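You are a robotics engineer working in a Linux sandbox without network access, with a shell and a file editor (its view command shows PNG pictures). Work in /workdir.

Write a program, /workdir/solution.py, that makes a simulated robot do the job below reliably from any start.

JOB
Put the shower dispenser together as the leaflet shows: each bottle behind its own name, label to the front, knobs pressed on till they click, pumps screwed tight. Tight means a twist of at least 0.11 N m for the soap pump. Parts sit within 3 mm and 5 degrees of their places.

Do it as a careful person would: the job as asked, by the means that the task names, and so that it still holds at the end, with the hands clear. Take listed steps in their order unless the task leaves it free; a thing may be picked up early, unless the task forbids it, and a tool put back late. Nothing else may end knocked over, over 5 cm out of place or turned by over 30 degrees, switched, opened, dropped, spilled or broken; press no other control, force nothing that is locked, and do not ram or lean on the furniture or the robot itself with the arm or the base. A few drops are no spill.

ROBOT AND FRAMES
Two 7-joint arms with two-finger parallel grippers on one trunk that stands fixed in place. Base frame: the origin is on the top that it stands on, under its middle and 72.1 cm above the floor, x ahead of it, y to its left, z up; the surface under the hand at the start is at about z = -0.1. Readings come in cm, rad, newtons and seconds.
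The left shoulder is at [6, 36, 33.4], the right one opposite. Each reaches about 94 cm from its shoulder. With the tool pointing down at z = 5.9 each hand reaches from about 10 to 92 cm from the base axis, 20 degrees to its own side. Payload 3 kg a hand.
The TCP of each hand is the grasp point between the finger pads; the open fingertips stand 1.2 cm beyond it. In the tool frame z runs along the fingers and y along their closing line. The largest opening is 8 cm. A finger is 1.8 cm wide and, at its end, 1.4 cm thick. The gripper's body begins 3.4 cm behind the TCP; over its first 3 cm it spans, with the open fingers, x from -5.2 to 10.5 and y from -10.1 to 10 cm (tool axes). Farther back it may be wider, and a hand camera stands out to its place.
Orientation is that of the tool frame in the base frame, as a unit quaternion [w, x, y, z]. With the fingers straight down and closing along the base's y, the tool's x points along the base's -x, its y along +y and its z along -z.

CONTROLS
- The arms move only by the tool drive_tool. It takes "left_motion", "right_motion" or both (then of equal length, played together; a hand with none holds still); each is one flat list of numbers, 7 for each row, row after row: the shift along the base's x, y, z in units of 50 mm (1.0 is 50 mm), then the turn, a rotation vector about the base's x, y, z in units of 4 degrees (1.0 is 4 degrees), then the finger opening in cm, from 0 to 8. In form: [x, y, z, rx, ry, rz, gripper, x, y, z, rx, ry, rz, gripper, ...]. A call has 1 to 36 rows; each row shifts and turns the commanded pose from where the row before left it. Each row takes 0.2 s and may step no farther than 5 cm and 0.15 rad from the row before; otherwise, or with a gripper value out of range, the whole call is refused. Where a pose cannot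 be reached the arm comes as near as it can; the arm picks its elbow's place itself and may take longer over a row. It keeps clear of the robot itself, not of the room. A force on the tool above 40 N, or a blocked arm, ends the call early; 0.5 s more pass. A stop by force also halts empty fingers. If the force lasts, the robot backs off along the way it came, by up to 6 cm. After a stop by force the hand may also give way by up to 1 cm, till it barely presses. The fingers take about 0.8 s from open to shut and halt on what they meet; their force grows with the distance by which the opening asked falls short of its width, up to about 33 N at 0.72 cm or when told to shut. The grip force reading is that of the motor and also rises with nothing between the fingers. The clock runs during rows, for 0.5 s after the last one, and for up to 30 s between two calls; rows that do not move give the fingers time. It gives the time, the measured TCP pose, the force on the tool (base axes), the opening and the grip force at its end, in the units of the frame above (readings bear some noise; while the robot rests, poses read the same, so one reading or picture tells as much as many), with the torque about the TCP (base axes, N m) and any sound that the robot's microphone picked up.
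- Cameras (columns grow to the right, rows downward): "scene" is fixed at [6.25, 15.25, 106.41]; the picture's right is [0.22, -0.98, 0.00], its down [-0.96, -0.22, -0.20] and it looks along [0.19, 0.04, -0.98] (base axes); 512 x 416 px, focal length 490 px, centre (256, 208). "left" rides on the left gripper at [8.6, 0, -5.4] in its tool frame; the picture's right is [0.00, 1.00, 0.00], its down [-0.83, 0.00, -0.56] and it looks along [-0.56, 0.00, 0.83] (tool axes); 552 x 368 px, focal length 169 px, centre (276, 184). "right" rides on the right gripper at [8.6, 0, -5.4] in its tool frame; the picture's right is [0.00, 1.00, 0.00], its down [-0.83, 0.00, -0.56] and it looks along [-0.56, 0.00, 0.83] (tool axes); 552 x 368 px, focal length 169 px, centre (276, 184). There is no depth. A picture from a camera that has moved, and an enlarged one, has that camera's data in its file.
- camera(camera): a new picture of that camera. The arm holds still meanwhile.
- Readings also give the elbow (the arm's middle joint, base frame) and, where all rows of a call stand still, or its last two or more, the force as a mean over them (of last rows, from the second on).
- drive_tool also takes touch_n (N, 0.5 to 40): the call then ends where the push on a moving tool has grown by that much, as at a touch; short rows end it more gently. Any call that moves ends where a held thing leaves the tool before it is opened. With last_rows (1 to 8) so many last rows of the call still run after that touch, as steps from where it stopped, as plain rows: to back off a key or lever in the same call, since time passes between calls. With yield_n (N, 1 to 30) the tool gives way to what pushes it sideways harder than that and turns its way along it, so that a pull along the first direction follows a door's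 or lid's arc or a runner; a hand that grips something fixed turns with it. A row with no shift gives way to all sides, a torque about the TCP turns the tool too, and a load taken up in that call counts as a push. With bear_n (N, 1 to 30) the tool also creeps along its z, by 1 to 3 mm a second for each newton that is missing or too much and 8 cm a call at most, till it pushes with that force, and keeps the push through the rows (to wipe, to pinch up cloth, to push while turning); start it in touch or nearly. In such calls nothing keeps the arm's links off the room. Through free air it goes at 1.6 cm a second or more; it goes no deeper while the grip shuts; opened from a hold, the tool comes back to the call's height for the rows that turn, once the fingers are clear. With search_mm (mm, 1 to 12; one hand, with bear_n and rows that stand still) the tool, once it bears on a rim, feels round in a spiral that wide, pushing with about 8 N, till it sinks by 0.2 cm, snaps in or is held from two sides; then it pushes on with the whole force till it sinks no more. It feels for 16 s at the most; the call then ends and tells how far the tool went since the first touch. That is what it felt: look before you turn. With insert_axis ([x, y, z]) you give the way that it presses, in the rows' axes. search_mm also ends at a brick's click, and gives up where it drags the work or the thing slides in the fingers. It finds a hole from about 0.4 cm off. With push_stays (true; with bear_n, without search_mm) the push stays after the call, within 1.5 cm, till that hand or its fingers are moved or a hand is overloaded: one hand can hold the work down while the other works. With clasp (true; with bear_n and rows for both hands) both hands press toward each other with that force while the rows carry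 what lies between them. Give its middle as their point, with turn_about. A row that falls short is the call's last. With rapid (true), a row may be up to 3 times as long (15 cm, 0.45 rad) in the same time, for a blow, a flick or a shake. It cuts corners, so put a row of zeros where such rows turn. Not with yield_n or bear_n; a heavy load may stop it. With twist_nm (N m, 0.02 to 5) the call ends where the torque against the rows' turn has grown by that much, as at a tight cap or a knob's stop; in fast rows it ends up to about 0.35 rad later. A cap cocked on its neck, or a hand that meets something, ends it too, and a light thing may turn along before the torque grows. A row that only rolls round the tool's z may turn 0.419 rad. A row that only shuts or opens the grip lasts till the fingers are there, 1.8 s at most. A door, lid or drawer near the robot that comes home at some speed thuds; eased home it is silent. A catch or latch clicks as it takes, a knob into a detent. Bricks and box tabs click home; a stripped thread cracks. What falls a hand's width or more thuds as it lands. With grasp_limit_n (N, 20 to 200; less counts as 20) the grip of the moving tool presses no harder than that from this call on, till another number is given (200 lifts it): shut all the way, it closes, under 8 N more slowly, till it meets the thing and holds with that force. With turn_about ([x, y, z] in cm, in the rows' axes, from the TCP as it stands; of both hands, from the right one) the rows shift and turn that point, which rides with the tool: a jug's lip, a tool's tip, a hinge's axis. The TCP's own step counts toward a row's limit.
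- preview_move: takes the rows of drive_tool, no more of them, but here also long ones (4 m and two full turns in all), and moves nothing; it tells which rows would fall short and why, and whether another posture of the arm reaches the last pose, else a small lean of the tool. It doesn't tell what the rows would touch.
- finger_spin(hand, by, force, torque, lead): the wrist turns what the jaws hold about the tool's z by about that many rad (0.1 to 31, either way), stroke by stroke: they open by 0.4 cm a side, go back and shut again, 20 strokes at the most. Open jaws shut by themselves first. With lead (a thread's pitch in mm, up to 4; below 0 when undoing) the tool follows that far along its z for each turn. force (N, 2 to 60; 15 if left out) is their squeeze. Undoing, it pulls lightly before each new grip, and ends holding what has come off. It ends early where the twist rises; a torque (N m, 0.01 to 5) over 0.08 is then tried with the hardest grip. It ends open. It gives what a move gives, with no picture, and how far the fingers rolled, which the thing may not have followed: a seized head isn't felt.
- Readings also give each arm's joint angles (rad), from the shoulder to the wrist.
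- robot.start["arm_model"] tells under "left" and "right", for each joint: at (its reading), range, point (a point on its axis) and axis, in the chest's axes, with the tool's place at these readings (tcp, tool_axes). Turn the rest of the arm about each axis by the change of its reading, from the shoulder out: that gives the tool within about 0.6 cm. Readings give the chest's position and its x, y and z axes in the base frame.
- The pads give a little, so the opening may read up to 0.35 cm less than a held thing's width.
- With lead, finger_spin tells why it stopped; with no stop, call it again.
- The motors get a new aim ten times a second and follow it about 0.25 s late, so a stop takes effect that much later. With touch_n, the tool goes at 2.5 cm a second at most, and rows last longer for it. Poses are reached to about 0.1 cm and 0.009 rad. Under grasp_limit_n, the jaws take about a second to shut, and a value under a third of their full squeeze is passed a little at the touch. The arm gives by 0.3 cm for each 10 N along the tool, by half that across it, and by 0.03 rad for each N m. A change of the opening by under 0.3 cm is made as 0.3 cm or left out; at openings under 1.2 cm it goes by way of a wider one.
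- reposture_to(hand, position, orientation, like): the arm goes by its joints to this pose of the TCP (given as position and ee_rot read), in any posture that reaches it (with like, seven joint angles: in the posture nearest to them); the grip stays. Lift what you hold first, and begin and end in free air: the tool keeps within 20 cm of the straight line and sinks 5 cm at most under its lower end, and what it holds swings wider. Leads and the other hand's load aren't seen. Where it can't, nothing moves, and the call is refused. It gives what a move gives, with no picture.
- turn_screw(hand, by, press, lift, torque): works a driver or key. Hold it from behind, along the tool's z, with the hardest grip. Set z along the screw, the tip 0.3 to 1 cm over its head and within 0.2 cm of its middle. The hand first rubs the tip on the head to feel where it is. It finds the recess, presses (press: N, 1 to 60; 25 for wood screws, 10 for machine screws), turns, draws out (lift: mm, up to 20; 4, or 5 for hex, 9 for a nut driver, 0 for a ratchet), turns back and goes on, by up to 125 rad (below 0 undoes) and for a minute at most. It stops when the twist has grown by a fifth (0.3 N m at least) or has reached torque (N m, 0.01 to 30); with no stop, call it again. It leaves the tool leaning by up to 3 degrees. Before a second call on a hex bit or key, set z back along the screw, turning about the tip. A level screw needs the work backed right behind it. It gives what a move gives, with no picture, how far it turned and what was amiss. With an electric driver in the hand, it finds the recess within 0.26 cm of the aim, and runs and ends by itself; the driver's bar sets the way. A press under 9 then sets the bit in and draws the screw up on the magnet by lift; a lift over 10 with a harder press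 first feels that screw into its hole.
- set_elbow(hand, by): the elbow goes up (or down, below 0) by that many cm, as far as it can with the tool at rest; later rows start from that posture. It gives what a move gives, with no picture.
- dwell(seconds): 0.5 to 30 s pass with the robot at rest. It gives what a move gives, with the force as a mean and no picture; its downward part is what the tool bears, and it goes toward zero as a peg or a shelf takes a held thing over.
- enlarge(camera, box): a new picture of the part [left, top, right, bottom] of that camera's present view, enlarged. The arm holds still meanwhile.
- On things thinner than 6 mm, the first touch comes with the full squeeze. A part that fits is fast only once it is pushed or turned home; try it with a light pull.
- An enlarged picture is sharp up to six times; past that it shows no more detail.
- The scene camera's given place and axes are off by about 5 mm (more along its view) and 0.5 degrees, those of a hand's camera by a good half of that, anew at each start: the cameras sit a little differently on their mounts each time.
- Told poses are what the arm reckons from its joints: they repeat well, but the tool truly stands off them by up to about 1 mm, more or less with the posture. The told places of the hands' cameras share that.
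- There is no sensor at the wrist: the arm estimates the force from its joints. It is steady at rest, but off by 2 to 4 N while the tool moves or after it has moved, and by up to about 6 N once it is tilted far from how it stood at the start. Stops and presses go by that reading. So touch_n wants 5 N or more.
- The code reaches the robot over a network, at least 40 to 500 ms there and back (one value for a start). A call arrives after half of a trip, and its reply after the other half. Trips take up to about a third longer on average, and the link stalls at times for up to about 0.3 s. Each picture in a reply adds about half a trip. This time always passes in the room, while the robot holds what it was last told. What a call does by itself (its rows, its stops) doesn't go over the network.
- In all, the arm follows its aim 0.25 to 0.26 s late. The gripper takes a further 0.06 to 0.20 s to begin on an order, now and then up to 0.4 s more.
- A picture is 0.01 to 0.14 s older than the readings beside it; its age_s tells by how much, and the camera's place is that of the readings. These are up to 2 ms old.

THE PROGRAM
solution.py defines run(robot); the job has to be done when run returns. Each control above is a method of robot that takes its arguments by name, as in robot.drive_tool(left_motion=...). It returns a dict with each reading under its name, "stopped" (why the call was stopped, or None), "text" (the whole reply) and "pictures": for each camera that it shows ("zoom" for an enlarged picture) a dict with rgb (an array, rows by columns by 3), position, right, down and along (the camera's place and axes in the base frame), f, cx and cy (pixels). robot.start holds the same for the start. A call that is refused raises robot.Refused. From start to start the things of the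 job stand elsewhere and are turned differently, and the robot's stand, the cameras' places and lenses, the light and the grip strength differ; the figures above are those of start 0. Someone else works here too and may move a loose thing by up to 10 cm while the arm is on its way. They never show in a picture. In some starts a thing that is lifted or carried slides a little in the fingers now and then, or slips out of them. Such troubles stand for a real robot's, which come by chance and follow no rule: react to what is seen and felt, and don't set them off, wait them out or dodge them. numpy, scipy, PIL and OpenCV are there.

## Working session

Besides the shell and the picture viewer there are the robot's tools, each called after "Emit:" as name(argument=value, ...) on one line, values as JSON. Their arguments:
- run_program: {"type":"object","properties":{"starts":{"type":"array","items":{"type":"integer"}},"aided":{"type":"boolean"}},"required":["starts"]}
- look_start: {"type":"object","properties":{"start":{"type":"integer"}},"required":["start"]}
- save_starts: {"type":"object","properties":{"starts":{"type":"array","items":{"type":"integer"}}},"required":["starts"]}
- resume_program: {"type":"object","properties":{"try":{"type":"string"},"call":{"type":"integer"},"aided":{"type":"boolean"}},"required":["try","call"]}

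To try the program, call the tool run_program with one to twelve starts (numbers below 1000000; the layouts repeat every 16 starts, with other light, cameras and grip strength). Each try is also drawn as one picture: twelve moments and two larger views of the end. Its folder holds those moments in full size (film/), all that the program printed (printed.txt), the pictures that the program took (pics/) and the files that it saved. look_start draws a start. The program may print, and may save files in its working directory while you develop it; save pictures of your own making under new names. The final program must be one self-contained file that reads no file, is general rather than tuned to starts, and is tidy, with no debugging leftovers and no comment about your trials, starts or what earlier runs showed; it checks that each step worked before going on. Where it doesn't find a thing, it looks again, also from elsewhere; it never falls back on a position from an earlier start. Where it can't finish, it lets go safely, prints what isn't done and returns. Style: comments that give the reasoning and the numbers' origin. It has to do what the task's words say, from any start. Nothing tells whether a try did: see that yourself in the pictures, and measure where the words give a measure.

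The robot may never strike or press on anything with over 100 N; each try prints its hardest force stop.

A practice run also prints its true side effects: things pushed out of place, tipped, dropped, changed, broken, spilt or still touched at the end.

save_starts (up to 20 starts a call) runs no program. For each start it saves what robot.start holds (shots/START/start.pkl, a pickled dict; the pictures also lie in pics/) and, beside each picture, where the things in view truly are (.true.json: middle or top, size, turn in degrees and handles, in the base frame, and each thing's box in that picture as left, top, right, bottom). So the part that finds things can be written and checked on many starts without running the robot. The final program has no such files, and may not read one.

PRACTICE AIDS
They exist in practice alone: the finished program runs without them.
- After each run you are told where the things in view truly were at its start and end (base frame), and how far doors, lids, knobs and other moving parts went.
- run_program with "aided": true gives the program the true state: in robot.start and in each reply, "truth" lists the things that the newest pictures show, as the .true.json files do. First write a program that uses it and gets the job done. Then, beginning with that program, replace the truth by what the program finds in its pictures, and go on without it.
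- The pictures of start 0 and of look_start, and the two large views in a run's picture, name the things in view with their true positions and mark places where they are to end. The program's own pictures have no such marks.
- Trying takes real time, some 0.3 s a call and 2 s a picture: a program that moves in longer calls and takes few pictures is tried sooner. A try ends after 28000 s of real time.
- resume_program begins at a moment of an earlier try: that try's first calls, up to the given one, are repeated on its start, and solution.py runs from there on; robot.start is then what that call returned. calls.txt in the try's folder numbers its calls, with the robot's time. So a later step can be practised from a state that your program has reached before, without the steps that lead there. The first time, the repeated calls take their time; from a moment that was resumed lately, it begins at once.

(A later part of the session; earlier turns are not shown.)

```bash
cd /workdir && cat src/79_fit.py src/80_job.py
```

```text
# ---------------------------------------------------------------------------
# Fitting parts to the caddy
# ---------------------------------------------------------------------------

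class Fitting:
    GIVE = np.array([0.015, 0.015, 0.03])       # cm by which the arm yields to a newton
    OVERRUN = 0.5       # rad past the thread's end: plain to see, yet the nozzle stays clear of the fingers

    def __init__(self, handling):
        self.handling, self.survey = handling, handling.survey
        self.kit, self.eyes, self.body = handling.kit, handling.eyes, handling.body

    def fit(self, hand):
        """Put the load in its place, make it fast if it is a knob or a pump, and let go. False if it can't get there."""
        part = self.body.load[hand][0]
        seats = self.kit.free_seats(part)
        try:
            seat = seats[self.handling.bring(hand, [self.kit.caddy.pose @ seat for seat in seats])]
        except NoWay:
            return False
        self.aim(hand)
        work = {DISH: self.lay_in, KNOB: self.press_on, PUMP: self.set_on}.get(part.shape, self.slide_in)
        work(hand, part, seat)
        self.body.release(hand, self.handling.LOOSE)
        return True

    def fasten(self, part):
        """Come back to a knob or a pump that is in its place, but still loose."""
        handling = self.handling
        hand, hold = handling.approach(part, handling.picks(part))
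        self.survey.measure_caddy(hand)
        if part.shape is PUMP:
            handling.grip(hand, part, hold)
            self.screw(hand, part)
            self.body.release(hand, handling.LOOSE)
        else:
            # Shut fingertips on its top cannot slide along it, as a grip can.
            self.body.set_opening(hand, 0, wait=3)
            tips = frame(apply(part.pose, (0, 0, KNOB_HIGH + 0.5)), self.body.tool(hand)[:3, :3])
            self.body.glide_exactly(hand, tips @ shift(z=-FINGERTIP))
            self.press(hand, part, self.body.force(hand))

    def check(self, part):
        """See whether the part is in its seat, and fast if it has to be."""
        view, fast = self.survey.view_seated(part), part.clicked or part.shape is not KNOB
        if part.shape is PUMP:
            lag = self.survey.nozzle_lag(part, view)
            self.turn(part, -lag)
            print('   lag', round(lag, 2), 'turned', round(part.turned, 2)) #DEV
            fast = lag > self.OVERRUN / 3
        if not self.survey.is_in_seat(part, view):
            part.doubts += 1
            # A second look may clear the doubt. If not, what isn't fast yet is treated as if it had been dropped.
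            if part.doubts % 2 == 0 and not (part.clicked or part.turned):
                part.seat = None
                part.lose()
            raise Trouble(f"the {part.name} does not look properly seated")
        part.done = fast

    def aim(self, hand):
        """Measure load and caddy with one camera in one posture, so that their errors cancel."""
        body, caddy, here = self.body, self.kit.caddy, self.body.tool(hand)
        if body.load[hand][0].shape in (BAR, DISH):
            # These hide what they go onto, so the hand steps aside for the picture, best to the front.
            front = -here[:3, 1] * np.sign(here[:3, 1] @ caddy.pose[:3, 1])
            asides = [frame(side * front + back * here[:3, 0] * (1, 1, 0) + up * UP) @ here
                      for side in (5, -5, 3) for up in (1.5, 6, 12) for back in (3, 0)]
            body.glide(hand, next((aside for aside in asides if body.is_free(hand, aside)), here), speed=4.0)
        self.survey.measure_caddy(hand)
        if apart(body.tool(hand), here) > 1:
            body.glide(hand, here, speed=4.0)
        self.handling.measure_grip(hand)

    def feel_in(self, hand, part, seat):
        """The part bears on a rim: feel round for the opening. Returns its height above the seat."""
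        self.body.step(hand, wait=3, bear_n=10.0, search_mm=4.0, insert_axis=[0.0, 0.0, -1.0])
        print('   FELT', P(inverse(self.kit.caddy.pose @ seat) @ part.pose)) #DEV
        return (inverse(self.kit.caddy.pose @ seat) @ part.pose)[2, 3]

    def slide_in(self, hand, part, seat, height=None, forward=0.0):
        caddy = self.kit.caddy.pose
        asides = [0.14 * side * caddy[:3, axis] for axis in (1, 0) for side in (-1, 1)]     # there is 1 mm of play
        self.handling.lower_into(hand, caddy @ shift(y=-forward) @ seat, height or part.entry + 0.4, asides)
        self.kit.put(part, seat)

    def lay_in(self, hand, dish, seat):
        """The dish has 1 mm of play to the wall behind it, so it comes down farther out, to just over the lip.

        Its rounded bottom gives it more play at the low lip than at the wall, so it is aimed a little forward."""
        out = self.kit.caddy.pose @ shift(y=-0.5) @ seat
        self.handling.hold_at(hand, shift(z=dish.entry + 0.4) @ out)
        if self.handling.lower(hand, shift(z=0.65) @ out, beyond=0) > 0.4:
            raise Trouble("the dish met something on its way down")
        self.slide_in(hand, dish, seat, 0.65, 0.08)

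    # -- knobs ------------------------------------------------------------------

    def press(self, hand, knob, unloaded):
        """Push down step by step until it clicks, up to a third over the 25 N that such a fit may take."""
        body = self.body
        for _ in range(18):
            push = body.force(hand) - unloaded
            print('   press', body.tool(hand)[:3, 3], push, body.heard) #DEV
            if "snap" in body.heard or push[2] > 31:
                break
            # It needs a straight push, and a stretched arm strays sideways as it presses.
            body.step(hand, (*(self.GIVE * push)[:2], -0.13), speed=0.7)
        knob.clicked = "snap" in body.heard
        body.step(hand, self.GIVE * (body.force(hand) - unloaded), speed=2.5)
        print('   eased', body.tool(hand)[:3, 3], body.force(hand) - unloaded, body.heard) #DEV

    def press_on(self, hand, knob, seat):
        goal = self.kit.caddy.pose @ seat
        self.handling.hold_at(hand, shift(z=knob.entry + 0.3) @ goal)
        unloaded, self.body.heard = self.body.force(hand), ""
        # Its bore is a sliding fit that takes about 10 N.
        if self.handling.lower(hand, goal, force=12.0, speed=0.6) > 1.0 and self.feel_in(hand, knob, seat) > 1.0:
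            raise Trouble("the knob did not find its pin")
        self.kit.put(knob, seat)
        self.press(hand, knob, unloaded)

    # -- pumps --------------------------------------------------------------------

    def set_on(self, hand, pump, seat):
        handling = self.handling
        handling.hold_at(hand, shift(z=pump.entry + 0.4) @ self.kit.caddy.pose @ seat)
        if handling.lower(hand, shift(z=2.0) @ self.kit.caddy.pose @ seat, beyond=0, speed=2.5) > 0.5:
            raise Trouble("the pump's tube did not go into the bottle")
        self.aim(hand)
        goal = self.kit.caddy.pose @ seat
        handling.hold_at(hand, shift(z=1.5) @ goal)
        if handling.lower(hand, goal, speed=1.0) > 0.4 and self.feel_in(hand, pump, seat) > 0.4:
            raise Trouble("the pump's collar did not go over the neck")
        self.kit.put(pump, seat)
        pump.turned = 0.0
        self.screw(hand, pump)

    def turn(self, pump, angle):
        """Note that the pump has gone on down its thread."""
        pump.turned += angle
        self.kit.put(pump, pump.seat @ shift(z=-LEAD * angle / (2 * np.pi)) @ spin(z=-angle))

    def room_to_turn(self, hand, pump, way):
        """How far the hand can go round the pump: clockwise (way 1), which tightens, or back (-1)."""
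        body, arm, axis = self.body, self.body.arms[hand], frame(pump.pose[:3, 3])
        here = body.tool(hand)
        most = abs((arm.high if way * arm.roll_sign > 0 else arm.low)[6] - body.joints(hand)[6]) - 0.2
        if tilt(here) < np.pi - 0.1:
            most = min(most, 0.65)      # a leaning hand would swing the whole arm round
        poses = [axis @ spin(z=-way * angle) @ inverse(axis) @ here for angle in np.arange(0.1, most, 0.1)]
        return 0.1 * body.free_steps(hand, poses, body.surroundings(pump), HAND_BALLS)

    def shift_grip(self, hand, pump):
        """Let go, pass over the nozzle, and take the head again with the wrist wound back."""
        body = self.body
        body.release(hand, self.handling.GAPE)
        body.step(hand, 2.4 * UP, speed=5.0)
        above = shift(z=2.4) @ pump.pose @ pump.holds[0][1]
        skew = heading(body.tool(hand)) - heading(above)
        if tilt(body.tool(hand)) < np.pi - 0.05:
            body.glide(hand, above @ spin(z=-skew), speed=4.0)
        # The nozzle may point to either side of the hand, so the holds are half a turn apart.
        back = self.room_to_turn(hand, pump, -1)
        back -= (skew + back) % np.pi
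        if back < 0.3:
            raise Trouble("the hand has no room to turn the pump")
        body.step(hand, twist=back * UP, rate=1.5)
        self.handling.grip(hand, pump, pump.holds[0][1] @ spin(z=-skew - back))

    def screw(self, hand, pump):
        """Turn the pump to its thread's end and on, so that the fingers, at their full grip, slip round its head.

        That takes about 0.4 N m, and it shows afterwards as a lag of the nozzle. The torque estimate is off by
        0.2 N m, too much to tell 0.11 by, so it only guards against a much harder stop."""
        body = self.body
        body.trail[hand].clear()        # it won't lead back from where the wrist ends up
        end = THREAD if pump.turned < THREAD else pump.turned + np.pi
        while pump.turned < end + self.OVERRUN - 0.05:
            # The overrun is made slowly and in one grip.
            last = pump.turned > end - 0.25
            wanted = end + (self.OVERRUN if last else -0.15) - pump.turned
            leaning = pump.turned > 0 and tilt(body.tool(hand)) < np.pi - 0.1
            if leaning or self.room_to_turn(hand, pump, 1) < (wanted if last else 0.3):
                self.shift_grip(hand, pump)
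            angle, before = min(self.room_to_turn(hand, pump, 1), wanted), body.tool(hand)
            # The thread takes the collar under a light push.
            push = {"bear_n": 5.0} if pump.turned == 0 or end > THREAD else {}
            stopped = body.step(hand, -UP * LEAD * angle / (2 * np.pi), -angle * UP, rate=0.3 if last or end > THREAD else 0.74,
                                twist_nm=0.8 if last else 0.5, turn_about=(pump.pose - before)[:3, 3].tolist(), **push)["stopped"]
            angle = (heading(before) - heading(body.tool(hand)) + 0.3) % (2 * np.pi) - 0.3
            print('   turned', round(pump.turned + angle, 2), stopped, P(inverse(self.kit.caddy.pose) @ pump.pose), body.force(hand), body.readings[f'{hand}_ft_torque']) #DEV
            self.turn(pump, angle)
            if stopped or angle < 0.05:
                break


# ---------------------------------------------------------------------------
# The job
# ---------------------------------------------------------------------------

class Job:
    ATTEMPTS = 12       # for each part
    DETOUR = 2.0        # the cost of setting a part down on the way, against that of awkward postures

    def __init__(self, robot):
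        self.kit = Kit()
        self.room = Room(self.kit.things)
        self.body = Body(robot, self.room)
        self.eyes = Eyes(self.body)
        self.survey = Survey(self.kit, self.eyes)
        self.handling = Handling(self.survey)
        self.fitting = Fitting(self.handling)
        self.robot = robot #DEV

    def work(self):
        if not self.insist("looking round", self.survey.begin, lambda: self.room.bar_rest is not None, 4):
            return
        for part in self.kit.parts:
            checkpoint(self, self.kit.parts.index(part)) #DEV
            # Later parts can go on over one that is in its place, even if it couldn't be confirmed.
            if not self.assemble(part) and part.seat is None:
                return

    def insist(self, what, step, is_done, attempts):
        for _ in range(attempts):
            try:
                self.clear_hands()
                step()
            except Trouble as trouble:
                print(f"{what}: {trouble}")
                print('TROUBLE at call', self.robot.n) #DEV
                checkpoint(self, f't{self.robot.n}') #DEV
            if is_done():
                return True
        return False

    def assemble(self, part):
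        def step():
            self.survey.locate(self.kit.caddy, part, *self.kit.bottles, *self.kit.pumps)
            if part.seat is None:
                self.place(part)
            elif not part.doubts % 2 and part.shape in (KNOB, PUMP) and not part.clicked:
                self.fitting.fasten(part)
            if part.seat is not None and not part.done:
                self.fitting.check(part)

        self.handling.tried.clear()
        return self.insist(part.name, step, lambda: part.done, self.ATTEMPTS)

    def place(self, part):
        """Carry the part to its seat or, if no good hold suits both ends, to a spot from where one does."""
        handling, kit = self.handling, self.kit
        hand = next((hand for hand, load in self.body.load.items() if load), None)
        if hand is None:
            if not part.fallen:
                self.survey.find_label(part)
            picks = handling.picks(part)
            seats = [kit.caddy.pose @ seat for seat in kit.free_seats(part)]
            ways = handling.ways(part, [pick for pick in picks if part.is_ready(pick[2])], seats)
            if picks and (not ways or ways[0][0] > picks[0][0] + self.DETOUR):
                relays = handling.ways(part, picks[:20], *handling.stations(part, *picks[0][1:3]))
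                if not ways or (relays and relays[0][0] + self.DETOUR < ways[0][0]):
                    print('RELAY') #DEV
                    return handling.set_down(handling.take(part, relays))
            hand = handling.take(part, ways)
        if not (part.is_ready(inverse(self.body.load[hand][1])) and self.fitting.fit(hand)):
            handling.set_down(hand)

    def clear_hands(self):
        body = self.body
        for hand in HANDS:
            # What is in its seat may be fast there, and must not be pulled on.
            if body.load[hand] and body.load[hand][0].seat is not None:
                body.release(hand)
            if not body.load[hand] and body.asked[hand] == 0:
                body.set_opening(hand, body.opening(hand) + 1.0, wait=3)
            body.rise(hand)

    def leave(self):
        """Put down whatever is still held, if need be right under the hand, and get clear."""
        body = self.body
        for hand in HANDS:
            if body.load[hand]:
                self.insist("putting down", lambda: body.load[hand] and self.handling.set_down(hand),
                            lambda: not body.load[hand], 2)
            if body.load[hand]:
                body.trail[hand].append(body.tool(hand))
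                height = body.load[hand][0].corners()[:, 2].min() - self.room.level
                body.step(hand, -height * UP, touch_n=self.handling.TOUCH)
                body.release(hand)
        self.clear_hands()


def run(robot):
    robot = Proxy(robot) #DEV
    job = Job(robot)
    for stage in (job.work, job.leave):
        try:
            stage()
        except Exception as trouble:     # whatever went wrong, the hands still have to let go and get clear
            print(f"Stopped: {trouble}.")
            import traceback; print(traceback.format_exc()) #DEV
    missing = [part.name for part in job.kit.parts if not part.done]
    print("Not done: " + ", ".join(missing) if missing else "The dispenser is put together.")
    print('cpu', time.process_time()) #DEV
```

```bash
cd /workdir && cat src/55_kit.py src/45_room.py
```

```text
# ---------------------------------------------------------------------------
# The kit: how each part is held and where it belongs
# ---------------------------------------------------------------------------

def pointing_down(yaw, pitch=0.0):
    """Tool axes with the fingers down. The hand camera looks along the heading yaw; pitch lowers its gaze."""
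    return spin(z=yaw) @ spin(y=np.pi + pitch)


ALL_ROUND = rad(np.arange(0, 360, 30))
HALF_TURNS = (0, np.pi)
# A hand may lean about its closing line, which helps near an arm's foot and beside tall things.
LEANS = (0, 0.3, -0.3, 0.6, -0.6)
FINE_LEANS = (*LEANS, 0.15, -0.15, 0.45, -0.45, 0.8, -0.8)


def holds_at(places, yaws, leans=LEANS):
    """(cost, tool pose in the part's frame) for each (x, y, z, cost) place of the grasp point."""
    return [(cost + 3 * abs(lean), shift(x, y, z) @ pointing_down(yaw, lean))
            for x, y, z, cost in places for yaw in yaws for lean in leans]


def resting(shape, axes):
    """The pose of a shape that is turned like this, on the table's top and centred on the origin."""
    corners = apply(axes, shape.corners[shape.corners[:, 2] >= 0])
    return shift(*-corners.mean(0)[:2], -corners[:, 2].min()) @ axes


def lying(shape, roll=0.0, lean=np.pi / 2):
    return resting(shape, spin(y=lean) @ spin(z=roll))


def hand_uppermost(rests, hold):
    return max(rests, key=lambda rest: np.min(HAND_BALLS[:, :3] @ (rest @ hold)[2, :3]))


# Where to take a part that has fallen over: (distance above its axis, height on the part, cost).
# The distance keeps the fingertips off the table, and the palm off a bottle's body.
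FALLEN_GRASPS = {BOTTLE: [(1.4, 6.5, 0), (1.4, 4.0, 0.3), (0, 10.7, 1.0)],
                 KNOB: [(0.55, 1.7, 0), (0.55, 1.0, 0.5), (0, 0.4, 0)],
                 PUMP: [(0.2, 1.2, 0), (0.4, -3.0, 3.0), (0.7, -6.0, 4.0)]}
# (height, width): below that height a part has another width than where it is usually held.
LOWER_WIDTHS = {BOTTLE: [(9.0, 5.2)], PUMP: [(-1.0, 0.5), (2.6, 3.2)]}
# Less good holds for tight corners: a knob off the pads' middle, a bottle from the side.
SPARE_HOLDS = {KNOB: [(cost, spin(z=yaw) @ hold) for yaw in rad(np.arange(0, 360, 6)) for cost, hold in
                      holds_at([(x, 0, 1.65, 1.0) for x in (0.5, -0.5)], [0], np.arange(-0.9, 0.91, 0.15))],
               BOTTLE: holds_at([(0, 0, 10.7, 0)], ALL_ROUND + rad(15), (*LEANS, 0.9, -0.9, -1.2))}


class Part(Thing):
    """A thing that goes into the dispenser."""

    STEEPEST = 0.35     # rad: tilted farther than this it counts as fallen

    def __init__(self, name, shape, colour, rests, period, width, holds, seats, entry):
        super().__init__(name, shape, colour, rests, period)
        self.width = width          # between the fingers, in its usual holds
        self.holds = holds
        self.fallen = False         # whether it lies so that its usual holds are no use
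        self.seats = seats          # poses in the caddy's frame, all equally right
        self.entry = entry          # how far above its seat it can first touch something
        self.seat = None            # its pose in the caddy's frame, once it is in there
        self.done = False           # seen in its seat and, for a knob or a pump, made fast
        self.doubts = 0             # how often it has looked wrong there
        self.clicked = False        # of a knob
        self.turned = 0.0           # of a pump: how far down its thread it is (rad)
        self.clues = np.zeros(4)    # of a bottle, for each side from the front on: 1 has the label, -1 is bare

    def width_at(self, hold):
        return next((width for height, width in LOWER_WIDTHS.get(self.shape, []) if hold[2, 3] < height), self.width)

    def span_at(self, hold):
        """The room that it takes between fingers 2.2 cm wide, which is more if they cross it aslant."""
        skew = np.arcsin(min(abs(hold[2, 1]), 0.99))
        return round(min(self.width_at(hold) / np.cos(skew) + 2.2 * np.tan(skew), 2 * self.shape.radius), 1)

    def is_firm(self, hold):
        """Whether this hold is good for more than pulling the part out of a corner."""
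        return abs(hold[2, 1]) < 0.2 and hold[2, 3] > -1

    def is_ready(self, hold):
        """Whether it can go straight to its seat like this. A pump has to be held by its head for that."""
        return self.facing and self.is_firm(hold) and not (self.fallen and self.shape is PUMP)

    def present_holds(self, cornered):
        if not self.fallen:
            return self.holds + SPARE_HOLDS.get(self.shape, []) * cornered
        holds = self.fallen_holds(cornered)
        gaps = Blocks([(self.shape, np.eye(4))]).gap(*carried(np.array([hold for _, hold in holds]), HAND_BALLS))
        return [(cost, hold) for (cost, hold), gap in zip(holds, gaps)
                if gap > 0.4 and tilt(self.pose @ hold) > 1.9 and self.span_at(hold) < 6.7]

    def fallen_holds(self, cornered):
        """It is best taken with the hand leaning toward its top, so that the hand can also stand it up."""
        sides = ALL_ROUND[::3] if self.shape is BOTTLE else ALL_ROUND if tilt(self.pose) > 2.7 else \
            np.arctan2(self.pose[2, 1], self.pose[2, 0]) + np.array([0, 0.3, -0.3] if cornered else [0])
        skews = np.arange(-3, 4) * 0.3 if cornered and tilt(self.pose) < 2.7 and self.shape is not KNOB else [0]
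        holds = [(cost + 2.5 * abs(lean - 0.8) + 4 * abs(skew) ** 0.3,
                  spin(z=side) @ shift(x, 0, z) @ spin(x=skew) @ pointing_down(yaw, lean * np.cos(yaw)))
                 for side in sides for x, z, cost in FALLEN_GRASPS[self.shape] for skew in skews
                 for yaw in HALF_TURNS for lean in np.arange(0.05, 3.0, 0.3 if skew else 0.15)]
        if cornered and self.shape is KNOB:     # it is small enough to be pinched any way round
            above = inverse(self.pose) @ frame(self.middle + 0.6 * UP)
            holds += [(5 + abs(lean), above @ pointing_down(yaw, lean))
                      for yaw in rad(np.arange(0, 360, 8)) for lean in np.arange(-1, 1.01, 0.125)]
        return holds

    def stopovers(self, hold):
        """(cost, pose on the table) of the ways to leave the fallen part if this hold cannot stand it up."""
        # Lying in the open it offers better holds. A knob let go leaning by less than 40 degrees rights itself.
        rolls = rad(np.arange(0, 360, 90 if self.shape is BOTTLE else 10))
        return [(cost, hand_uppermost([lying(self.shape, roll, lean) for roll in rolls], hold))
                for lean, cost in [(np.pi / 2, 8)] + [(0.45, 2), (2.1, 10)] * (self.shape is KNOB)]

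    @property
    def facing(self):
        """Whether it is known which side is its front."""
        return self.shape is not BOTTLE or self.clues[0] > self.clues[1:].max() + 0.3


class Slab(Part):
    """The dish or the bar. Fallen, it is taken by one end, turned over in the air and laid down far end first."""

    STEEPEST = 0.5

    def width_at(self, hold):
        by_rim = abs(hold[1, 3]) > 1.65
        return self.width if by_rim else np.ptp(self.shape.corners[:, 1:] @ hold[1:3, 1])

    def span_at(self, hold):
        return round(self.width_at(hold), 1)

    def is_firm(self, hold):
        return np.abs(hold[1:3, 1]).max() > 0.95

    def is_ready(self, hold):
        return not self.fallen

    def fallen_holds(self, cornered):
        holds = []
        for side in ALL_ROUND[::1 if cornered else 3]:
            middle = frame(self.shape.middle) @ spin(x=side)
            # On edge the pads have to cover the dish's rim; else they go as deep as the table lets them.
            above = 1.5 if abs(np.sin(side)) > 0.95 else 1.5 - np.ptp(self.shape.corners @ middle[:3, 2]) / 2
            holds += [(2.5 * abs(lean - 1.1) + (8.2 - x) / 2 + 4 * abs(np.sin(2 * side)),
                       middle @ spin(z=end) @ shift(x, 0, above) @ pointing_down(yaw, lean * np.cos(yaw)))
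                      for end in HALF_TURNS for x in (8.2, 4, 0) for yaw in HALF_TURNS
                      for lean in np.arange(-0.6, 1.6, 0.15)]
        return holds

    def stopovers(self, hold):
        sloping = [(5 * slope, lying(self.shape, lean=-slope * np.sign(hold[0, 3]))) for slope in (0.4, 0.6, 0.8, 1.0)]
        as_held = hand_uppermost([resting(self.shape, spin(x=side)) for side in ALL_ROUND], hold)
        return sloping * bool(self.is_firm(hold) and abs(hold[0, 3]) > 6) + [(14, as_held)]


class Kit:
    def __init__(self):
        upright, on_edge = [np.eye(4)], spin(x=np.pi / 2)
        self.leaflet = Thing("leaflet", LEAFLET, "print", upright)
        self.caddy = Thing("caddy", CADDY, "dark", upright)
        self.rack = Thing("rack", RACK, "wood", upright)
        # No finger fits between the seated dish and the wall behind it, so it is pinched by its front rim,
        # with the fingertips 0.3 cm above the caddy's lip.
        self.dish = Slab("drip dish", DISH, "pale", [*upright, resting(DISH, on_edge)], np.pi, 0.3,
                         holds_at([(x, y, 1.8, abs(x) / 5) for x in (0, 3.5, -3.5, 7, -7) for y in (1.85, -1.85)],
                                  HALF_TURNS, FINE_LEANS),
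                         [shift(0, DISH_Y, FLOOR) @ spin(z=yaw) for yaw in HALF_TURNS], 3.3)
        # By the neck, so that the hand may face any way. The name plates will give the seats.
        self.bottles = [Part(f"{name} bottle", BOTTLE, colour, [*upright, lying(BOTTLE)], np.pi / 2, 2.4,
                             holds_at([(0, 0, 10.7, 0)], ALL_ROUND), [], 4.0) for colour, name in BOTTLE_NAMES.items()]
        # The fingertips stay above its underside, which comes to lie on the bottles.
        self.bar = Slab("locking bar", BAR, "pale", [shift(z=BAR_REST), *upright, resting(BAR, on_edge)], np.pi, 4.0,
                        holds_at([(x, 0, 1.33, abs(x) / 2) for x in (0, 1.5, -1.5, 5.3, -5.3)], HALF_TURNS, FINE_LEANS),
                        [shift(0, ROW_Y, SHOULDER) @ spin(z=yaw) for yaw in HALF_TURNS], 2.9)
        self.knobs = [Part(f"{nth} knob", KNOB, "pale", [*upright, lying(KNOB)], 0, 1.9,
                           holds_at([(0, 0, 1.5, 0)], rad(np.arange(0, 360, 10)), FINE_LEANS),
                           [shift(x, ROW_Y, SHOULDER + BAR_THICK) @ spin(z=yaw)
                            for x in (-POST_X, POST_X) for yaw in ALL_ROUND], 1.4) for nth in ("first", "second")]
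        # By the head, with the nozzle between the fingers: at the collar they would sweep into the knobs.
        self.pumps = [Part(f"{nth} pump", PUMP, "dark", [shift(z=RACK_HIGH), *(lying(PUMP, roll) for roll in HALF_TURNS)],
                           2 * np.pi, 2.3,
                           holds_at([(0, 0, 4.0, 0)], rad([90, -90]), (0,))
                           + holds_at([(0, 0, 4.0, 0.5)], rad([65, 90, 115, -65, -90, -115])),
                           [shift(x, ROW_Y, THREAD_TOP) for x in (-PITCH, 0, PITCH)], TUBE + 1.2)
                      for nth in ("first", "second", "third")]
        self.parts = [self.dish, *self.bottles, self.bar, *self.knobs, *self.pumps]     # in the leaflet's order
        self.things = [self.leaflet, self.caddy, self.rack, *self.parts]

    def seated(self):
        return [part for part in self.parts if part.seat is not None]

    def free_seats(self, part):
        taken = [other.seat for other in self.seated() if other is not part and other.shape is part.shape]
        return [seat for seat in part.seats if all(apart(seat, other) > 2 for other in taken)]

    def put(self, part, seat):
        part.seat, part.pose = seat, self.caddy.pose @ seat
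        part.askew = part.fallen = False

    def seat_under(self, part):
        """The free seat that the part is in, within 3 mm and 5 degrees, or None. A loose knob stands higher."""
        for seat in self.free_seats(part) * bool(part.facing):
            off = inverse(self.caddy.pose @ seat) @ part.pose
            angle, rise = (tilt(off), 1.0) if part.shape is KNOB else (angle_between(off, np.eye(4)), 0.3)
            if np.hypot(*off[:2, 3]) < 0.3 and abs(off[2, 3]) < rise and angle < rad(5):
                return seat
        return None

    def dispenser(self):
        """The caddy with all that is in it, as one thing to look for."""
        solids = [apply(part.seat, solid) for part in self.seated() for solid in part.shape.solids]
        return Thing("caddy", Shape(CADDY.solids + solids, 0.5), "print", self.caddy.rests) if solids else self.caddy

    def move_caddy(self, pose):
        self.caddy.pose = pose
        for part in self.seated():
            part.pose = pose @ part.seat


# ---------------------------------------------------------------------------
# What is in the way
# ---------------------------------------------------------------------------

# Balls (link, x, y, z, radius) that cover an arm of this make, from its shoulder, all joints at zero.
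ARM_BALLS = np.array([
    (0, 0, -7.5, 0, 6), (0, 0, -2, 0, 6.5), (1, 0, 2, 0, 6.5), (1, 0, 7.5, 0, 6), (1, 0, 3, 7, 6.5),
    (1, 0, 0, 13, 6.2), (1, 0, 0, 18, 6), (2, 0, 0, 22, 6), (2, 3, 2, 27, 6), (2, 8.2, 6, 31.6, 5.6),
    (2, 8.2, 2, 31.6, 5.8), (3, 8.2, -2, 31.6, 5.8), (3, 8.2, -6, 31.6, 5.6), (3, 2, -1, 37, 6),
    (3, 0, 0, 42, 6), (4, 0, 0, 48, 6), (4, 0, 4.5, 52, 5), (4, 0, 8, 57, 3.6), (4, 0, 9, 62, 3.6),
    (4, 0, 8, 70, 5.4), (4, 0, 3, 70, 5.4), (5, 0, -1, 70, 5.4), (5, -8.8, 0, 65.5, 5.2),
    (5, -8.8, 0, 71, 4.9), (6, -8.8, 0, 75.8, 4.6)])
# The same for the hand (x, y, z, radius in the tool frame): the body's underside, its bulk, the plug on
# its back, the camera with its strut, and the wrist's rim with its side grip and cable.
HAND_BALLS = np.array(
    [(x, y, -4.7, 1.3) for x in (-1, 1) for y in np.linspace(-8.9, 8.9, 11)]
    + [(0, y, z, 2.4) for y in np.linspace(-7.9, 7.9, 7) for z in (-6.5, -8.9)]
    + [(-4.1, y, z, 1.2) for y in (-0.8, 0.8) for z in (-5.3, -6.4, -7.5)]
    + [(9.3, y, -6.3, 1.7) for y in (-0.5, 0.5)] + [(6.6, 0, -7.7, 1.3), (4, 0, -9, 1.4)]
    + [(3 * np.cos(a), 3 * np.sin(a), -12.2, 1.6) for a in rad(np.arange(0, 360, 36))]
    + [(x, -6.8, -12.7, 2.1) for x in (-1.7, 1.7)] + [(0, 8.5, -11.5, 2)])
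HAND_HULL = np.array([(0, y, -7, 4.5) for y in (-6.5, 0, 6.5)] + [(8, 0, -6.5, 3.5), (0, -5, -12, 4.5)]
                     + [(0, y, -1.5, 3.5) for y in (-3, 3)])
FINGER_BALLS = np.array([(x, y, z, 0.45) for x in (-0.62, 0.62) for y in (0.45, 0.95) for z in (0.75, 0)]
                        + [(x, y, z, 0.7) for x in (-0.45, 0.45) for y, z in ((1.3, -1), (1.9, -1.9), (2.1, -2.9))])
# The robot's own fixed parts: the arms' feet and first links, and the scene camera's foot and boom.
FOOT = Shape([rounded(11.4, 9.5, 7, [(0, 0), (0, 5)]) - (4.1, 0, 0),
              rounded(10, 7.2, 7, [(0, 0), (0, 14)]) - (3.3, 0, 0), lathe([(6.2, 0), (6.2, 37)])], 9)
PLATE = Shape([box(-17, 9.5, -10.5, 10.5, -0.5, 0)], 30)
STAND = Shape([lathe([(6, 0), (6, 6)]), box(-12, 5, -3.5, 3.5, 0, 12.5)], 9)
CLAMP = Shape([lathe([(8, 0), (8, 14)])], 9)
BOOM = Shape([lathe([(2.6, 0), (2.6, 100)])], 50)
BOOM_POSE = shift(-0.8, 0, 8) @ spin(y=rad(-12))


class Blocks:
    """Shapes as round-cornered blocks, for measuring distances."""

    def __init__(self, placed):
        rows = []
        for shape, pose in placed:
            for solid in shape.solids:
                middle, half = (solid.max(0) + solid.min(0)) / 2, np.ptp(solid, axis=0) / 2
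                radius = (half[:2].sum() - np.abs(solid - middle)[:, :2].sum(1).max()) / (2 - np.sqrt(2))
                rows.append((inverse(pose @ frame(middle)), half, min(radius, *half[:2]), apply(pose, solid)))
        self.rows = [(back, half, radius, spots.min(0), spots.max(0)) for back, half, radius, spots in rows]

    def gap(self, centres, radii, far=6.0):
        """For each posture (first axis) the least gap between its balls and the blocks, up to far."""
        gaps = np.full(centres.shape[:2], far)
        reach = np.broadcast_to(radii, gaps.shape)
        x, y, z = np.ascontiguousarray(centres.transpose(2, 0, 1))
        wide = reach + far
        for back, half, radius, low, high in self.rows:
            near = (z - wide < high[2]) & (y - wide < high[1]) & (y + wide > low[1]) \
                & (x - wide < high[0]) & (x + wide > low[0])
            if near.any():
                out = np.abs(apply(back, centres[near])) - half + (radius, radius, 0)
                side = np.hypot(*np.maximum(out[:, :2], 0).T) + np.minimum(out[:, :2].max(1), 0) - radius
                distance = np.hypot(np.maximum(side, 0), np.maximum(out[:, 2], 0)) \
                    + np.minimum(np.maximum(side, out[:, 2]), 0)
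                gaps[near] = np.minimum(gaps[near], distance - reach[near])
        return gaps.min(1)


def carried(poses, balls):
    """Centres and radii of balls that ride on each of the poses."""
    return balls[:, :3] @ poses[:, :3, :3].transpose(0, 2, 1) + poses[:, None, :3, 3], balls[:, 3]


def finger_balls(opening):
    one = FINGER_BALLS + (0, opening / 2, 0, 0)
    return np.vstack([one, one * (1, -1, 1, 1)])


def ball_gap(one, other):
    distances = np.linalg.norm(one[0][:, :, None] - other[0][:, None], axis=3)
    return (distances - one[1][:, None] - other[1]).min((1, 2))


class Room:
    """The table, the walls at three of its edges, and the things on it."""

    def __init__(self, things):
        self.things = things
        self.level = 0.0            # the top's height
        self.cruise = 28.0          # travel stays above this: anything might stand lower down, unseen or moved
        self.table, self.width = None, None
        self.bar_rest = None        # where the bar first lay: its wooden rest stays there

    def wall_gap(self, centres, radii):
        local = apply(inverse(self.table), centres)
        return (np.minimum(-local[..., 0], self.width / 2 - np.abs(local[..., 1])) - radii).min(-1)

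    def spots(self, step, inset):
        """A grid of points on the table's top."""
        deep, across = np.arange(inset - TABLE_DEEP, -inset, step), np.arange(inset, self.width - inset, step)
        return apply(self.table, list(itertools.product(deep, across - self.width / 2, [self.level])))

    def placed(self, but=()):
        names = [thing.name for thing in but]
        return [(thing.shape, thing.pose) for thing in self.things if thing.pose is not None and thing.name not in names]

    def share_in_sight(self, eye, points, thing):
        """The share of these points, on or near a thing, that the other things leave in sight from there."""
        hidden = np.zeros(len(points), bool)
        for shape, pose in self.placed([thing, *thing.bearers]):
            hidden |= shape.hides(apply(inverse(pose), eye), apply(inverse(pose), points))
        return 1 - hidden.mean()

    def blocks(self, but=(), extra=()):
        # The leaflet leans back; an upright block round it would claim the air above it.
        return Blocks([(LEAFLET_BERTH, pose @ LEAFLET_LEAN) if shape is LEAFLET else (shape, pose)
                       for shape, pose in [*self.placed(but), *extra]])
```

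```bash
cd /workdir && cat src/75_survey.py
```

```text
# ---------------------------------------------------------------------------
# Keeping track of where things are
# ---------------------------------------------------------------------------

def patch(half_wide, y, low, high):
    """Sample points on an upright face."""
    return np.array([(x, y, z) for x in np.linspace(-half_wide, half_wide, 9) for z in np.linspace(low, high, 5)])


class Survey:
    """Finds the kit on the table, and keeps the things' poses up to date."""

    FOUND = 0.3         # a search score that only the thing itself reaches
    CLEAR = 0.45        # ... and that it reaches only in its true pose
    SEEN = 0.5          # a rightly placed shape finds over 0.6 of its edges, a misplaced one under 0.4

    def __init__(self, kit, eyes):
        self.kit, self.eyes, self.body, self.room = kit, eyes, eyes.body, eyes.room
        self.first = [eyes.view(picture, camera) for camera, picture in eyes.robot.start["pictures"].items()]
        self.room.table, self.room.width = find_table(self.first)

    def begin(self):
        """Find the table, calibrate the cameras, and find all things. What stands tall comes first."""
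        kit, room, eyes = self.kit, self.room, self.eyes
        views = self.overview()
        for hand in HANDS:
            eyes.find_fingers(hand, [view for view in self.first + views if view.camera == hand])
        room.table, room.width = find_table([view for view in self.first + views if view.camera != "scene"])
        views += [view for view in self.first if view.camera == "scene"]
        dump('survey.pkl', [raw(v) for v in views]) #DEV
        self.find((kit.leaflet, kit.caddy), views)
        self.locate(kit.leaflet, kit.caddy)
        room.cruise = BOTTLE_HIGH
        views += self.calibrate()
        for part in kit.parts:
            part.lose()
        self.find((*kit.bottles, kit.bar, kit.dish, *kit.pumps), views)
        self.locate(*kit.bottles, kit.bar, kit.dish, *kit.pumps)
        self.find_rack(views)
        self.find(kit.knobs, views)
        self.locate(*kit.knobs)
        more = itertools.accumulate([view] for view in self.side_views(kit.caddy, kit.caddy.corners()))
        if not kit.bottles[0].seats and not any(self.read_names(views) for views in more):
            raise Trouble("the names on the caddy could not be read")
        room.bar_rest = kit.bar.pose
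        for t in kit.things: print(t.name, P(t.pose), getattr(t, 'facing', '')) #DEV

    def overview(self):
        """Pictures nearly straight down, from over four spots of the table."""
        room, eyes, views = self.room, self.eyes, []
        for hand, across in (("left", 30), ("right", -4), ("right", -32), ("left", 10)):
            yaws = heading(room.table) + rad([-50, -25, 0, 25, 50])
            if eyes.stand_over(hand, apply(room.table, (-46, across, 0)), (44, 50), yaws, (0.3, 0.5), (0, 0.15)):
                views.append(eyes.wide(hand))
        return views

    def hands_for(self, spot):
        """An empty hand first, then the one with the spot nearer to the middle of its reach."""
        body = self.body
        return sorted(HANDS, key=lambda hand: (body.load[hand] is not None,
                                               abs(np.linalg.norm((spot - body.arms[hand].shoulder)[:2]) - 48)))

    def looks(self, thing):
        """Fresh pictures: of where the thing last was, then of the nearest places that none has shown well yet."""
        eyes, room = self.eyes, self.room
        spots = room.spots(2.5, 3.0) + UP
        spots = spots[Blocks(room.placed() + self.body.fixed).gap(spots[:, None], 0.0) > 0.9]
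        last = apply(room.table, (-46, 0, 0)) if thing.last_pose is None else apply(thing.last_pose, thing.shape.middle)
        odds = np.exp(-np.linalg.norm((spots - last)[:, :2], axis=1) / 12)
        nearness = np.exp(-np.sum((spots[:, None, :2] - spots[:, :2]) ** 2, 2) / 50)
        spot, yaws = np.r_[last[:2], room.level + 1], heading(room.table) + rad(np.arange(-120, 121, 30))
        for count in range(14):
            around = spot + box(-0.8, 0.8, -0.8, 0.8, 0, 0.5)

            def suits(eye):
                return count == 0 or room.share_in_sight(eye, around, thing) > 0.7

            for behind, hand in itertools.product(((0, 0.2), (0.4, 0.7)), self.hands_for(spot)):
                if eyes.stand_over(hand, spot, (28, 34, 42), yaws, (0.2, 0.45), behind, suits):
                    view = eyes.wide(hand)
                    yield [view, eyes.close(hand, spot[None], 12.0), eyes.wide("scene")]
                    hidden = cv2.dilate(eyes.hidden(view, thing).astype(np.uint8), np.ones((7, 7), np.uint8))
                    shown = view.shows(spots) & (sample(hidden, view.project(spots)) == 0)
                    # From 45 cm a knob is only 7 pixels wide.
                    odds[shown] *= np.interp(np.linalg.norm(spots[shown] - view.pose[:3, 3], axis=1), (35, 60), (0.03, 1))
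                    break
            odds *= 1 - np.exp(-np.sum((spots - spot) ** 2, 1) / 50)
            spot = spots[np.argmax(odds * (nearness @ odds))]

    def locate(self, *things):
        """Go looking for those of the things whose place isn't known. That may show that others have moved too."""
        for reviewing in (True, False):
            for thing in things:
                if thing.pose is None:
                    self.seek(thing, reviewing)

    def seek(self, thing, reviewing):
        examined = []
        for count, views in enumerate(self.looks(thing)):
            for moved in self.review(views[0]) if reviewing else ():
                self.find([moved], views, self.CLEAR)
            if thing in self.kit.parts:
                score, guess = self.eyes.search(thing, views, thing.rests)
                print('seek', thing.name, round(score, 2), P(guess)) #DEV
                # On top of something it isn't found as a thing on the table, so its last place is examined too.
                guesses = [guess] * bool(score > 0.8 * self.FOUND) + [thing.last_pose] * (count == 0)
                for guess in guesses:
                    if thing.pose is None and guess is not None and all(apart(guess, other) > 3 for other in examined):
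                        examined.append(guess)
                        self.examine(thing, guess)
            else:
                self.find([thing], views)
            if thing.pose is not None:
                return
        raise Trouble(f"the {thing.name} is nowhere to be seen")

    def examine(self, part, guess):
        """Find out from three sides how a part lies that was dropped, pushed or moved."""
        eyes, views = self.eyes, []
        around = np.vstack([apply(guess, part.shape.corners)] * 2)
        around[len(around) // 2:, 2] = self.room.level
        for view in self.side_views(part, around, 3.0):
            views.append(view)
            if len(views) == 3:
                break
        dump(f'ex_{eyes.robot.n}.pkl', (self.kit.parts.index(part), guess, [raw(v) for v in views])); checkpoint(eyes, f'x{eyes.robot.n}') #DEV
        score, pose = eyes.search_freely(part, views, guess) if len(views) > 1 else (0, None)
        print('examined', part.name, round(score, 2), P(pose)) #DEV
        for v in views: show(v, [(part.shape, guess if pose is None else pose)], 'exam') #DEV
        if score > self.CLEAR:
            if part.shape is DISH and not self.ribs_agree(pose, views):
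                pose = eyes.measure_freely(part, pose @ DISH.turned_over, views)[0]
                print('   turned over', P(pose)) #DEV
            pose = shift(z=max(0, self.room.level - apply(pose, part.shape.corners)[:, 2].min())) @ pose
            usual = shift(*pose[:2, 3], self.room.level) @ spin(z=heading(pose)) @ part.rests[0]
            part.askew = np.abs(apply(usual, part.shape.corners) - apply(pose, part.shape.corners)).max() > 0.35
            part.fallen = tilt(pose) > part.STEEPEST
            self.note(part, pose if part.askew else usual, views)
            seat = self.kit.seat_under(part) if self.kit.caddy.pose is not None else None
            if seat is not None:
                self.kit.put(part, seat)
                part.done = part.shape not in (KNOB, PUMP)

    @staticmethod
    def ribs_agree(pose, views):
        """Whether the dish's ribs show on the side that this pose takes for its top. Its outline hardly tells."""
        along, votes = np.linspace(-7, 7, 141), 0.0
        for view in views:
            line = sample(view.smooth(0.8).mean(2), view.project(apply(pose, np.outer(along, (1, 0, 0)) + DISH.middle)))
            line -= ndimage.gaussian_filter1d(line, 8)
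            ripple = abs(np.mean(line * np.exp(2j * np.pi * along / RIB_PITCH)))    # 0.03 to 0.11 where they show
            votes += (ripple - 0.015) * unit(view.pose[:3, 3] - pose[:3, 3]) @ pose[:3, 2]
            print('   ripple', round(ripple, 3)) #DEV
        return votes > 0

    def review(self, view):
        """Check the loose things that this picture shows well. Returns those that are no longer there."""
        held = [load[0] for load in self.body.load.values() if load]
        gone = []
        for part in self.kit.parts:
            if part.pose is not None and part.seat is None and part not in held:
                score, share = likeness(view, part, part.pose, self.eyes.hidden(view, part))
                sight = view.pose[:3, 3] - part.middle
                if share > 0.7 and np.linalg.norm(sight) < min(40, 2.2 * sight[2]):
                    if score < 0.35: print('   review', part.name, round(score, 2), round(share, 2)) #DEV
                    if score < 0.25:
                        gone.append(part)
        for part in gone:
            part.lose()
        return gone

    def find(self, things, views, enough=FOUND):
        """Look for things that stand in their usual way."""
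        for thing in things:
            score, pose = self.eyes.search(self.kit.dispenser() if thing.shape is CADDY else thing, views)
            print('find', thing.name, round(score, 2), P(pose)) #DEV
            if score > enough:
                self.note(thing, pose, views)
                thing.askew = thing.fallen = False
            else:
                thing.lose()

    def confirm(self, part, view, roughly=False):
        """Measure the part anew, and raise Trouble unless it is about where it was taken to be."""
        planned, middle = part.pose, part.middle
        if roughly:
            score, share = likeness(view, part, planned, self.eyes.hidden(view, part))
            if share < 0.6 or score > 0.55 or part.askew:
                return
        if not part.askew:
            self.find([part], [view])
        if part.askew or part.pose is None:
            # Against other things its colour may not tell, but its edges still do.
            spread = (0.3, 0.3, 0.02, 0.02, 0.02, 0.1)
            pose, support = self.eyes.measure(part, planned, [view], spread, (0.5, 0.2, 0), frame(middle))
            print('   confirm', P(pose), round(support, 2)) #DEV
            part.pose = pose if support > self.SEEN else None
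        show(view, [(part.shape, planned if part.pose is None else part.pose)], 'pick') #DEV
        if part.pose is None or not part.has_stayed(planned, part.pose):
            part.last_pose = planned
            part.lose()
            raise Trouble(f"the {part.name} is not where it was")
        if roughly:
            part.pose = part.aligned(planned, part.pose)

    def note(self, thing, pose, views):
        """Take a newly found pose. Of those that look alike, keep the one nearest to the old."""
        stayed = thing.pose is not None and thing.has_stayed(thing.pose, pose)
        thing.pose = pose = thing.aligned(pose, thing.pose) if stayed else pose
        if thing.shape is CADDY:
            self.kit.move_caddy(pose)
        if thing.shape is BOTTLE:
            thing.clues *= stayed
            self.read_label(thing, views)

    def find_rack(self, views):
        """The rack is as brown as the table, so it is found from the pumps that stand in it."""
        kit = self.kit
        spots = np.array([pump.pose[:2, 3] for pump in kit.pumps])
        along = np.linalg.svd(spots - spots.mean(0))[2][0]
        guess = shift(*spots.mean(0), self.room.level) @ spin(z=np.arctan2(along[1], along[0]))
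        kit.rack.pose = self.eyes.measure(kit.rack, guess, views, (0.3, 0.3, 0, 0, 0, 0.03), (0.4, 0))[0]
        for pump in kit.pumps:
            pump.bearers = [kit.rack]

    def calibrate(self):
        """Both hand cameras see their own fingers, and the caddy from its front left and front right."""
        eyes, caddy, fingers, views, around = self.eyes, self.kit.caddy, [], [], []
        before = {hand: eyes.mount_error[hand].copy() for hand in HANDS}
        for hand in HANDS:
            front = heading(caddy.pose) + np.pi / 2
            for yaws, behind in (((-75, -55, -35), (0.1, 0.4, 0.7)), ((10, 30, 50), (0.6, 0.8))):
                if eyes.stand_over(hand, caddy.middle, (23, 27), front + rad(yaws), (-0.2, 0, 0.25), behind) \
                        or eyes.stand_over(hand, caddy.middle, (25, 32), front + 2 * rad(yaws)):
                    views.append(eyes.close(hand, caddy.corners(), 1.5))
                fingers += eyes.finger_views(hand)
            around.append(eyes.wide(hand))
        dump('cal.pkl', [[raw(v) for v in vs] for vs in (fingers, views, around)]) #DEV
        support = eyes.calibrate(fingers, caddy, views) if views else 0
        print('cal', support, {h: np.round(e * [1, 1, 1, 57, 57, 57], 2) for h, e in eyes.mount_error.items()}, P(caddy.pose)) #DEV
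        if support < self.SEEN:
            for hand in HANDS:
                eyes.mount_error[hand][:] = before[hand]
            caddy.lose()
            raise Trouble("the pictures of the caddy do not agree")
        self.room.level = caddy.pose[2, 3]
        self.read_names(views)
        return around

    def face_colour(self, thing, pose, points, colour, views):
        """How much a face that looks along -y has this colour, and how many pixels show it."""
        total = pixels = 0.0
        spots = apply(pose, points)
        for view in views:
            sight = view.pose[:3, 3] - spots.mean(0)
            slant = -unit(sight) @ pose[:3, 1]
            shown = view.shows(spots, self.room.placed([thing]))
            shown &= sample(view.robot.astype(np.uint8), view.project(spots)) == 0
            if slant > 0.2 and shown.mean() > 0.5 and view.camera != "scene":
                area = np.ptp(points, axis=0)[[0, 2]].prod() * slant * shown.mean() * view.f ** 2 / (sight @ sight)
                total += area * sample(view.colours[colour], view.project(spots[shown])).mean()
                pixels += area
        return total / max(pixels, 1e-6), pixels

    def read_names(self, views):
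        """Each name plate has the colour of its bottle."""
        caddy, bottles = self.kit.caddy, self.kit.bottles
        shares = np.array([[self.face_colour(caddy, caddy.pose @ shift(x), patch(2.7, -0.8, 2.9, 3.7), bottle.colour,
                                             views)[0] for x in (-PITCH, 0, PITCH)] for bottle in bottles])
        print('names', shares.round(2).tolist()) #DEV
        order = max(itertools.permutations(range(3)), key=lambda slots: shares[range(3), slots].sum())
        if np.sort(shares[range(3), order])[1] > 0.25:
            for bottle, slot in zip(bottles, order):
                bottle.seats = [shift((slot - 1) * PITCH, ROW_Y, FLOOR)]
        return bool(bottles[0].seats)

    def read_label(self, bottle, views):
        """Turn the bottle's pose so that -y is the side most likely to have the label."""
        sides = [bottle.pose @ spin(z=k * np.pi / 2) for k in range(4)]
        bare, pixels = np.array([self.face_colour(bottle, side, patch(1.5, -2.62, 5.3, 7.2), bottle.colour, views)
                                 for side in sides]).T
        # A few pixels can mislead; some hundreds settle it.
        clues = (1 - 2 * bare) * np.minimum(pixels / 400, 1)
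        clues = np.where(np.abs(clues) > 0.8 * np.abs(bottle.clues), clues, bottle.clues)
        print('   label', bottle.name, bare, pixels.round(), clues) #DEV
        front = int(np.argmax(clues + (0.1, 0, 0, 0)))
        bottle.pose, bottle.clues = sides[front], np.roll(clues, -front)

    def side_views(self, thing, points, spare=2.0):
        """Oblique pictures of these points, going round from the robot's side; if it is cramped, from farther off."""
        middle, used = (points.min(0) + points.max(0)) / 2, []

        def suits(eye):
            return all(np.linalg.norm(eye - earlier) > 0.4 * eye[2] for earlier in used) \
                and self.room.share_in_sight(eye, points[::1 + len(points) // 40], thing) > least

        near, far = ((23, 30), (0.45, 0.7)), ((28, 36, 46), (0.1, 0.3, 0.55, 0.9))
        for (heights, behind), least in ((near, 0.7), (far, 0.7), (far, 0.3)):
            for side in (0, 90, -90, 180, 45, -45):
                yaws = heading(self.room.table) + rad(side + np.array([0, 25, -25]))
                for hand in self.hands_for(middle):
                    if self.eyes.stand_over(hand, middle, heights, yaws, (-0.2, 0.1), behind, suits):
                        self.body.set_opening(hand, 8)
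                        view = self.eyes.close(hand, points, spare)
                        used.append(view.pose[:3, 3])
                        yield view
                        break

    def find_label(self, bottle):
        """Go round the bottle until its front is known. In a corner that may fail; it is then moved into the open."""
        for view in () if bottle.facing else self.side_views(bottle, bottle.corners()):
            self.confirm(bottle, view)
            if bottle.facing:
                break

    def measure_caddy(self, hand, good_view=False):
        """A partial view tells the caddy's heading badly, so it keeps the old one unless it has plainly been moved."""
        caddy, eyes = self.kit.caddy, self.eyes
        views, riders = [eyes.close(hand, caddy.corners(), 1.0)], self.kit.seated()
        pose, support = eyes.measure(caddy, caddy.pose, views, (0.5, 0.5, 0.03, 0, 0, 0.05 if good_view else 0.001),
                                     (0.4, 0.15, 0), riders=riders)
        moved, better = eyes.measure(caddy, caddy.pose, views, (2, 2, 0.03, 0, 0, 0.2), (1.8, 0.9, 0.4, 0), riders=riders)
        print('   caddy', P(inverse(caddy.pose) @ pose), round(support, 2), P(inverse(caddy.pose) @ moved), round(better, 2)) #DEV
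        if max(support, better) < self.SEEN:
            for thing in (caddy, *riders):
                thing.lose()
            raise Trouble("the caddy is not where it was")
        self.kit.move_caddy(moved if better > support + 0.06 else pose)
        show(views[0], [(t.shape, t.pose) for t in [caddy, *self.kit.seated()]], 'caddy', self.room) #DEV

    def view_seated(self, part):
        """A close picture of a part in the caddy: best from the front, but a pump from the side, where its nozzle shows."""
        front = heading(self.kit.caddy.pose) + np.pi / 2
        best = ((55, 70, 85), (0.1, 0.3)) if part.shape is PUMP else ((5, 20, 40), (0.45, 0.65))
        signs = (-1) ** part.doubts if part.doubts else (1, -1)
        for sides, behind in (best, ((30, 50, 70, 100), (0, 0.25, 0.5))):
            for hand in sorted(HANDS, key=lambda hand: apart(self.body.tool(hand), part.pose)):
                if self.eyes.stand_over(hand, part.middle, (25, 30), front + rad(np.outer(signs, sides).ravel()),
                                        (-0.1, 0.2), behind):
                    self.body.set_opening(hand, 8)
                    self.measure_caddy(hand, good_view=True)
                    return self.eyes.close(hand, part.corners()[part.corners()[:, 2] > part.pose[2, 3] - 1], 1.5)
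        raise NoWay(f"no hand can get a view of the {part.name}")

    def nozzle_lag(self, pump, view):
        """How far a seated pump has stayed behind the turn that the fingers gave it."""
        body = [(Shape(PUMP.solids[:3]), pump.pose)]
        hidden = view.robot | covered(view, body + [(PUMP, other.pose) for other in self.kit.pumps
                                                    if other.seat is not None and other is not pump])
        nozzle = Thing("nozzle", NOZZLE, "dark", [])
        sighting = Sighting(view, NOZZLE, lambda x: inverse(view.pose) @ pump.pose @ spin(z=x[0]), body)
        # The nozzle meets a finger at 47 degrees, so it cannot lag much more than that.
        angles = rad(np.arange(-16, 65, 2))
        scores = [sighting.support([angle]) + np.prod(likeness(view, nozzle, pump.pose @ spin(z=angle), hidden))
                  for angle in angles]
        print('   nozzle', np.round(scores, 1)[::2]) #DEV
        return fit([sighting], [1.0], (0.2, 0), angles[[np.argmax(scores)]])[0]

    def is_in_seat(self, part, view):
        """Whether the picture shows the part where it should be, within the 3 mm and 5 degrees allowed.

        One picture tells height and lean badly, so a pose that differs in those has to fit clearly better."""
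        yaw = 0.1 if part.period else 0
        pose, support = self.eyes.measure(part, part.pose, [view], (0.3, 0.3, 0.02, 0, 0, yaw), (0.3, 0.1, 0))
        raised, better = self.eyes.measure(part, part.pose, [view], (0.5, 0.5, 0.5, 0.05, 0.05, yaw), (0.8, 0.3, 0))
        print('   seat', part.name, P(inverse(part.pose) @ pose), round(support, 2), P(inverse(part.pose) @ raised), round(better, 2)) #DEV
        if better > support + 0.13:
            pose, support = raised, better
        show(view, [(part.shape, pose)], 'seat') #DEV
        if part.shape is BOTTLE:
            self.read_label(part, [view])
        return support > 0.35 and apart(pose, part.pose) < 0.3 and angle_between(pose, part.pose) < rad(5)
```

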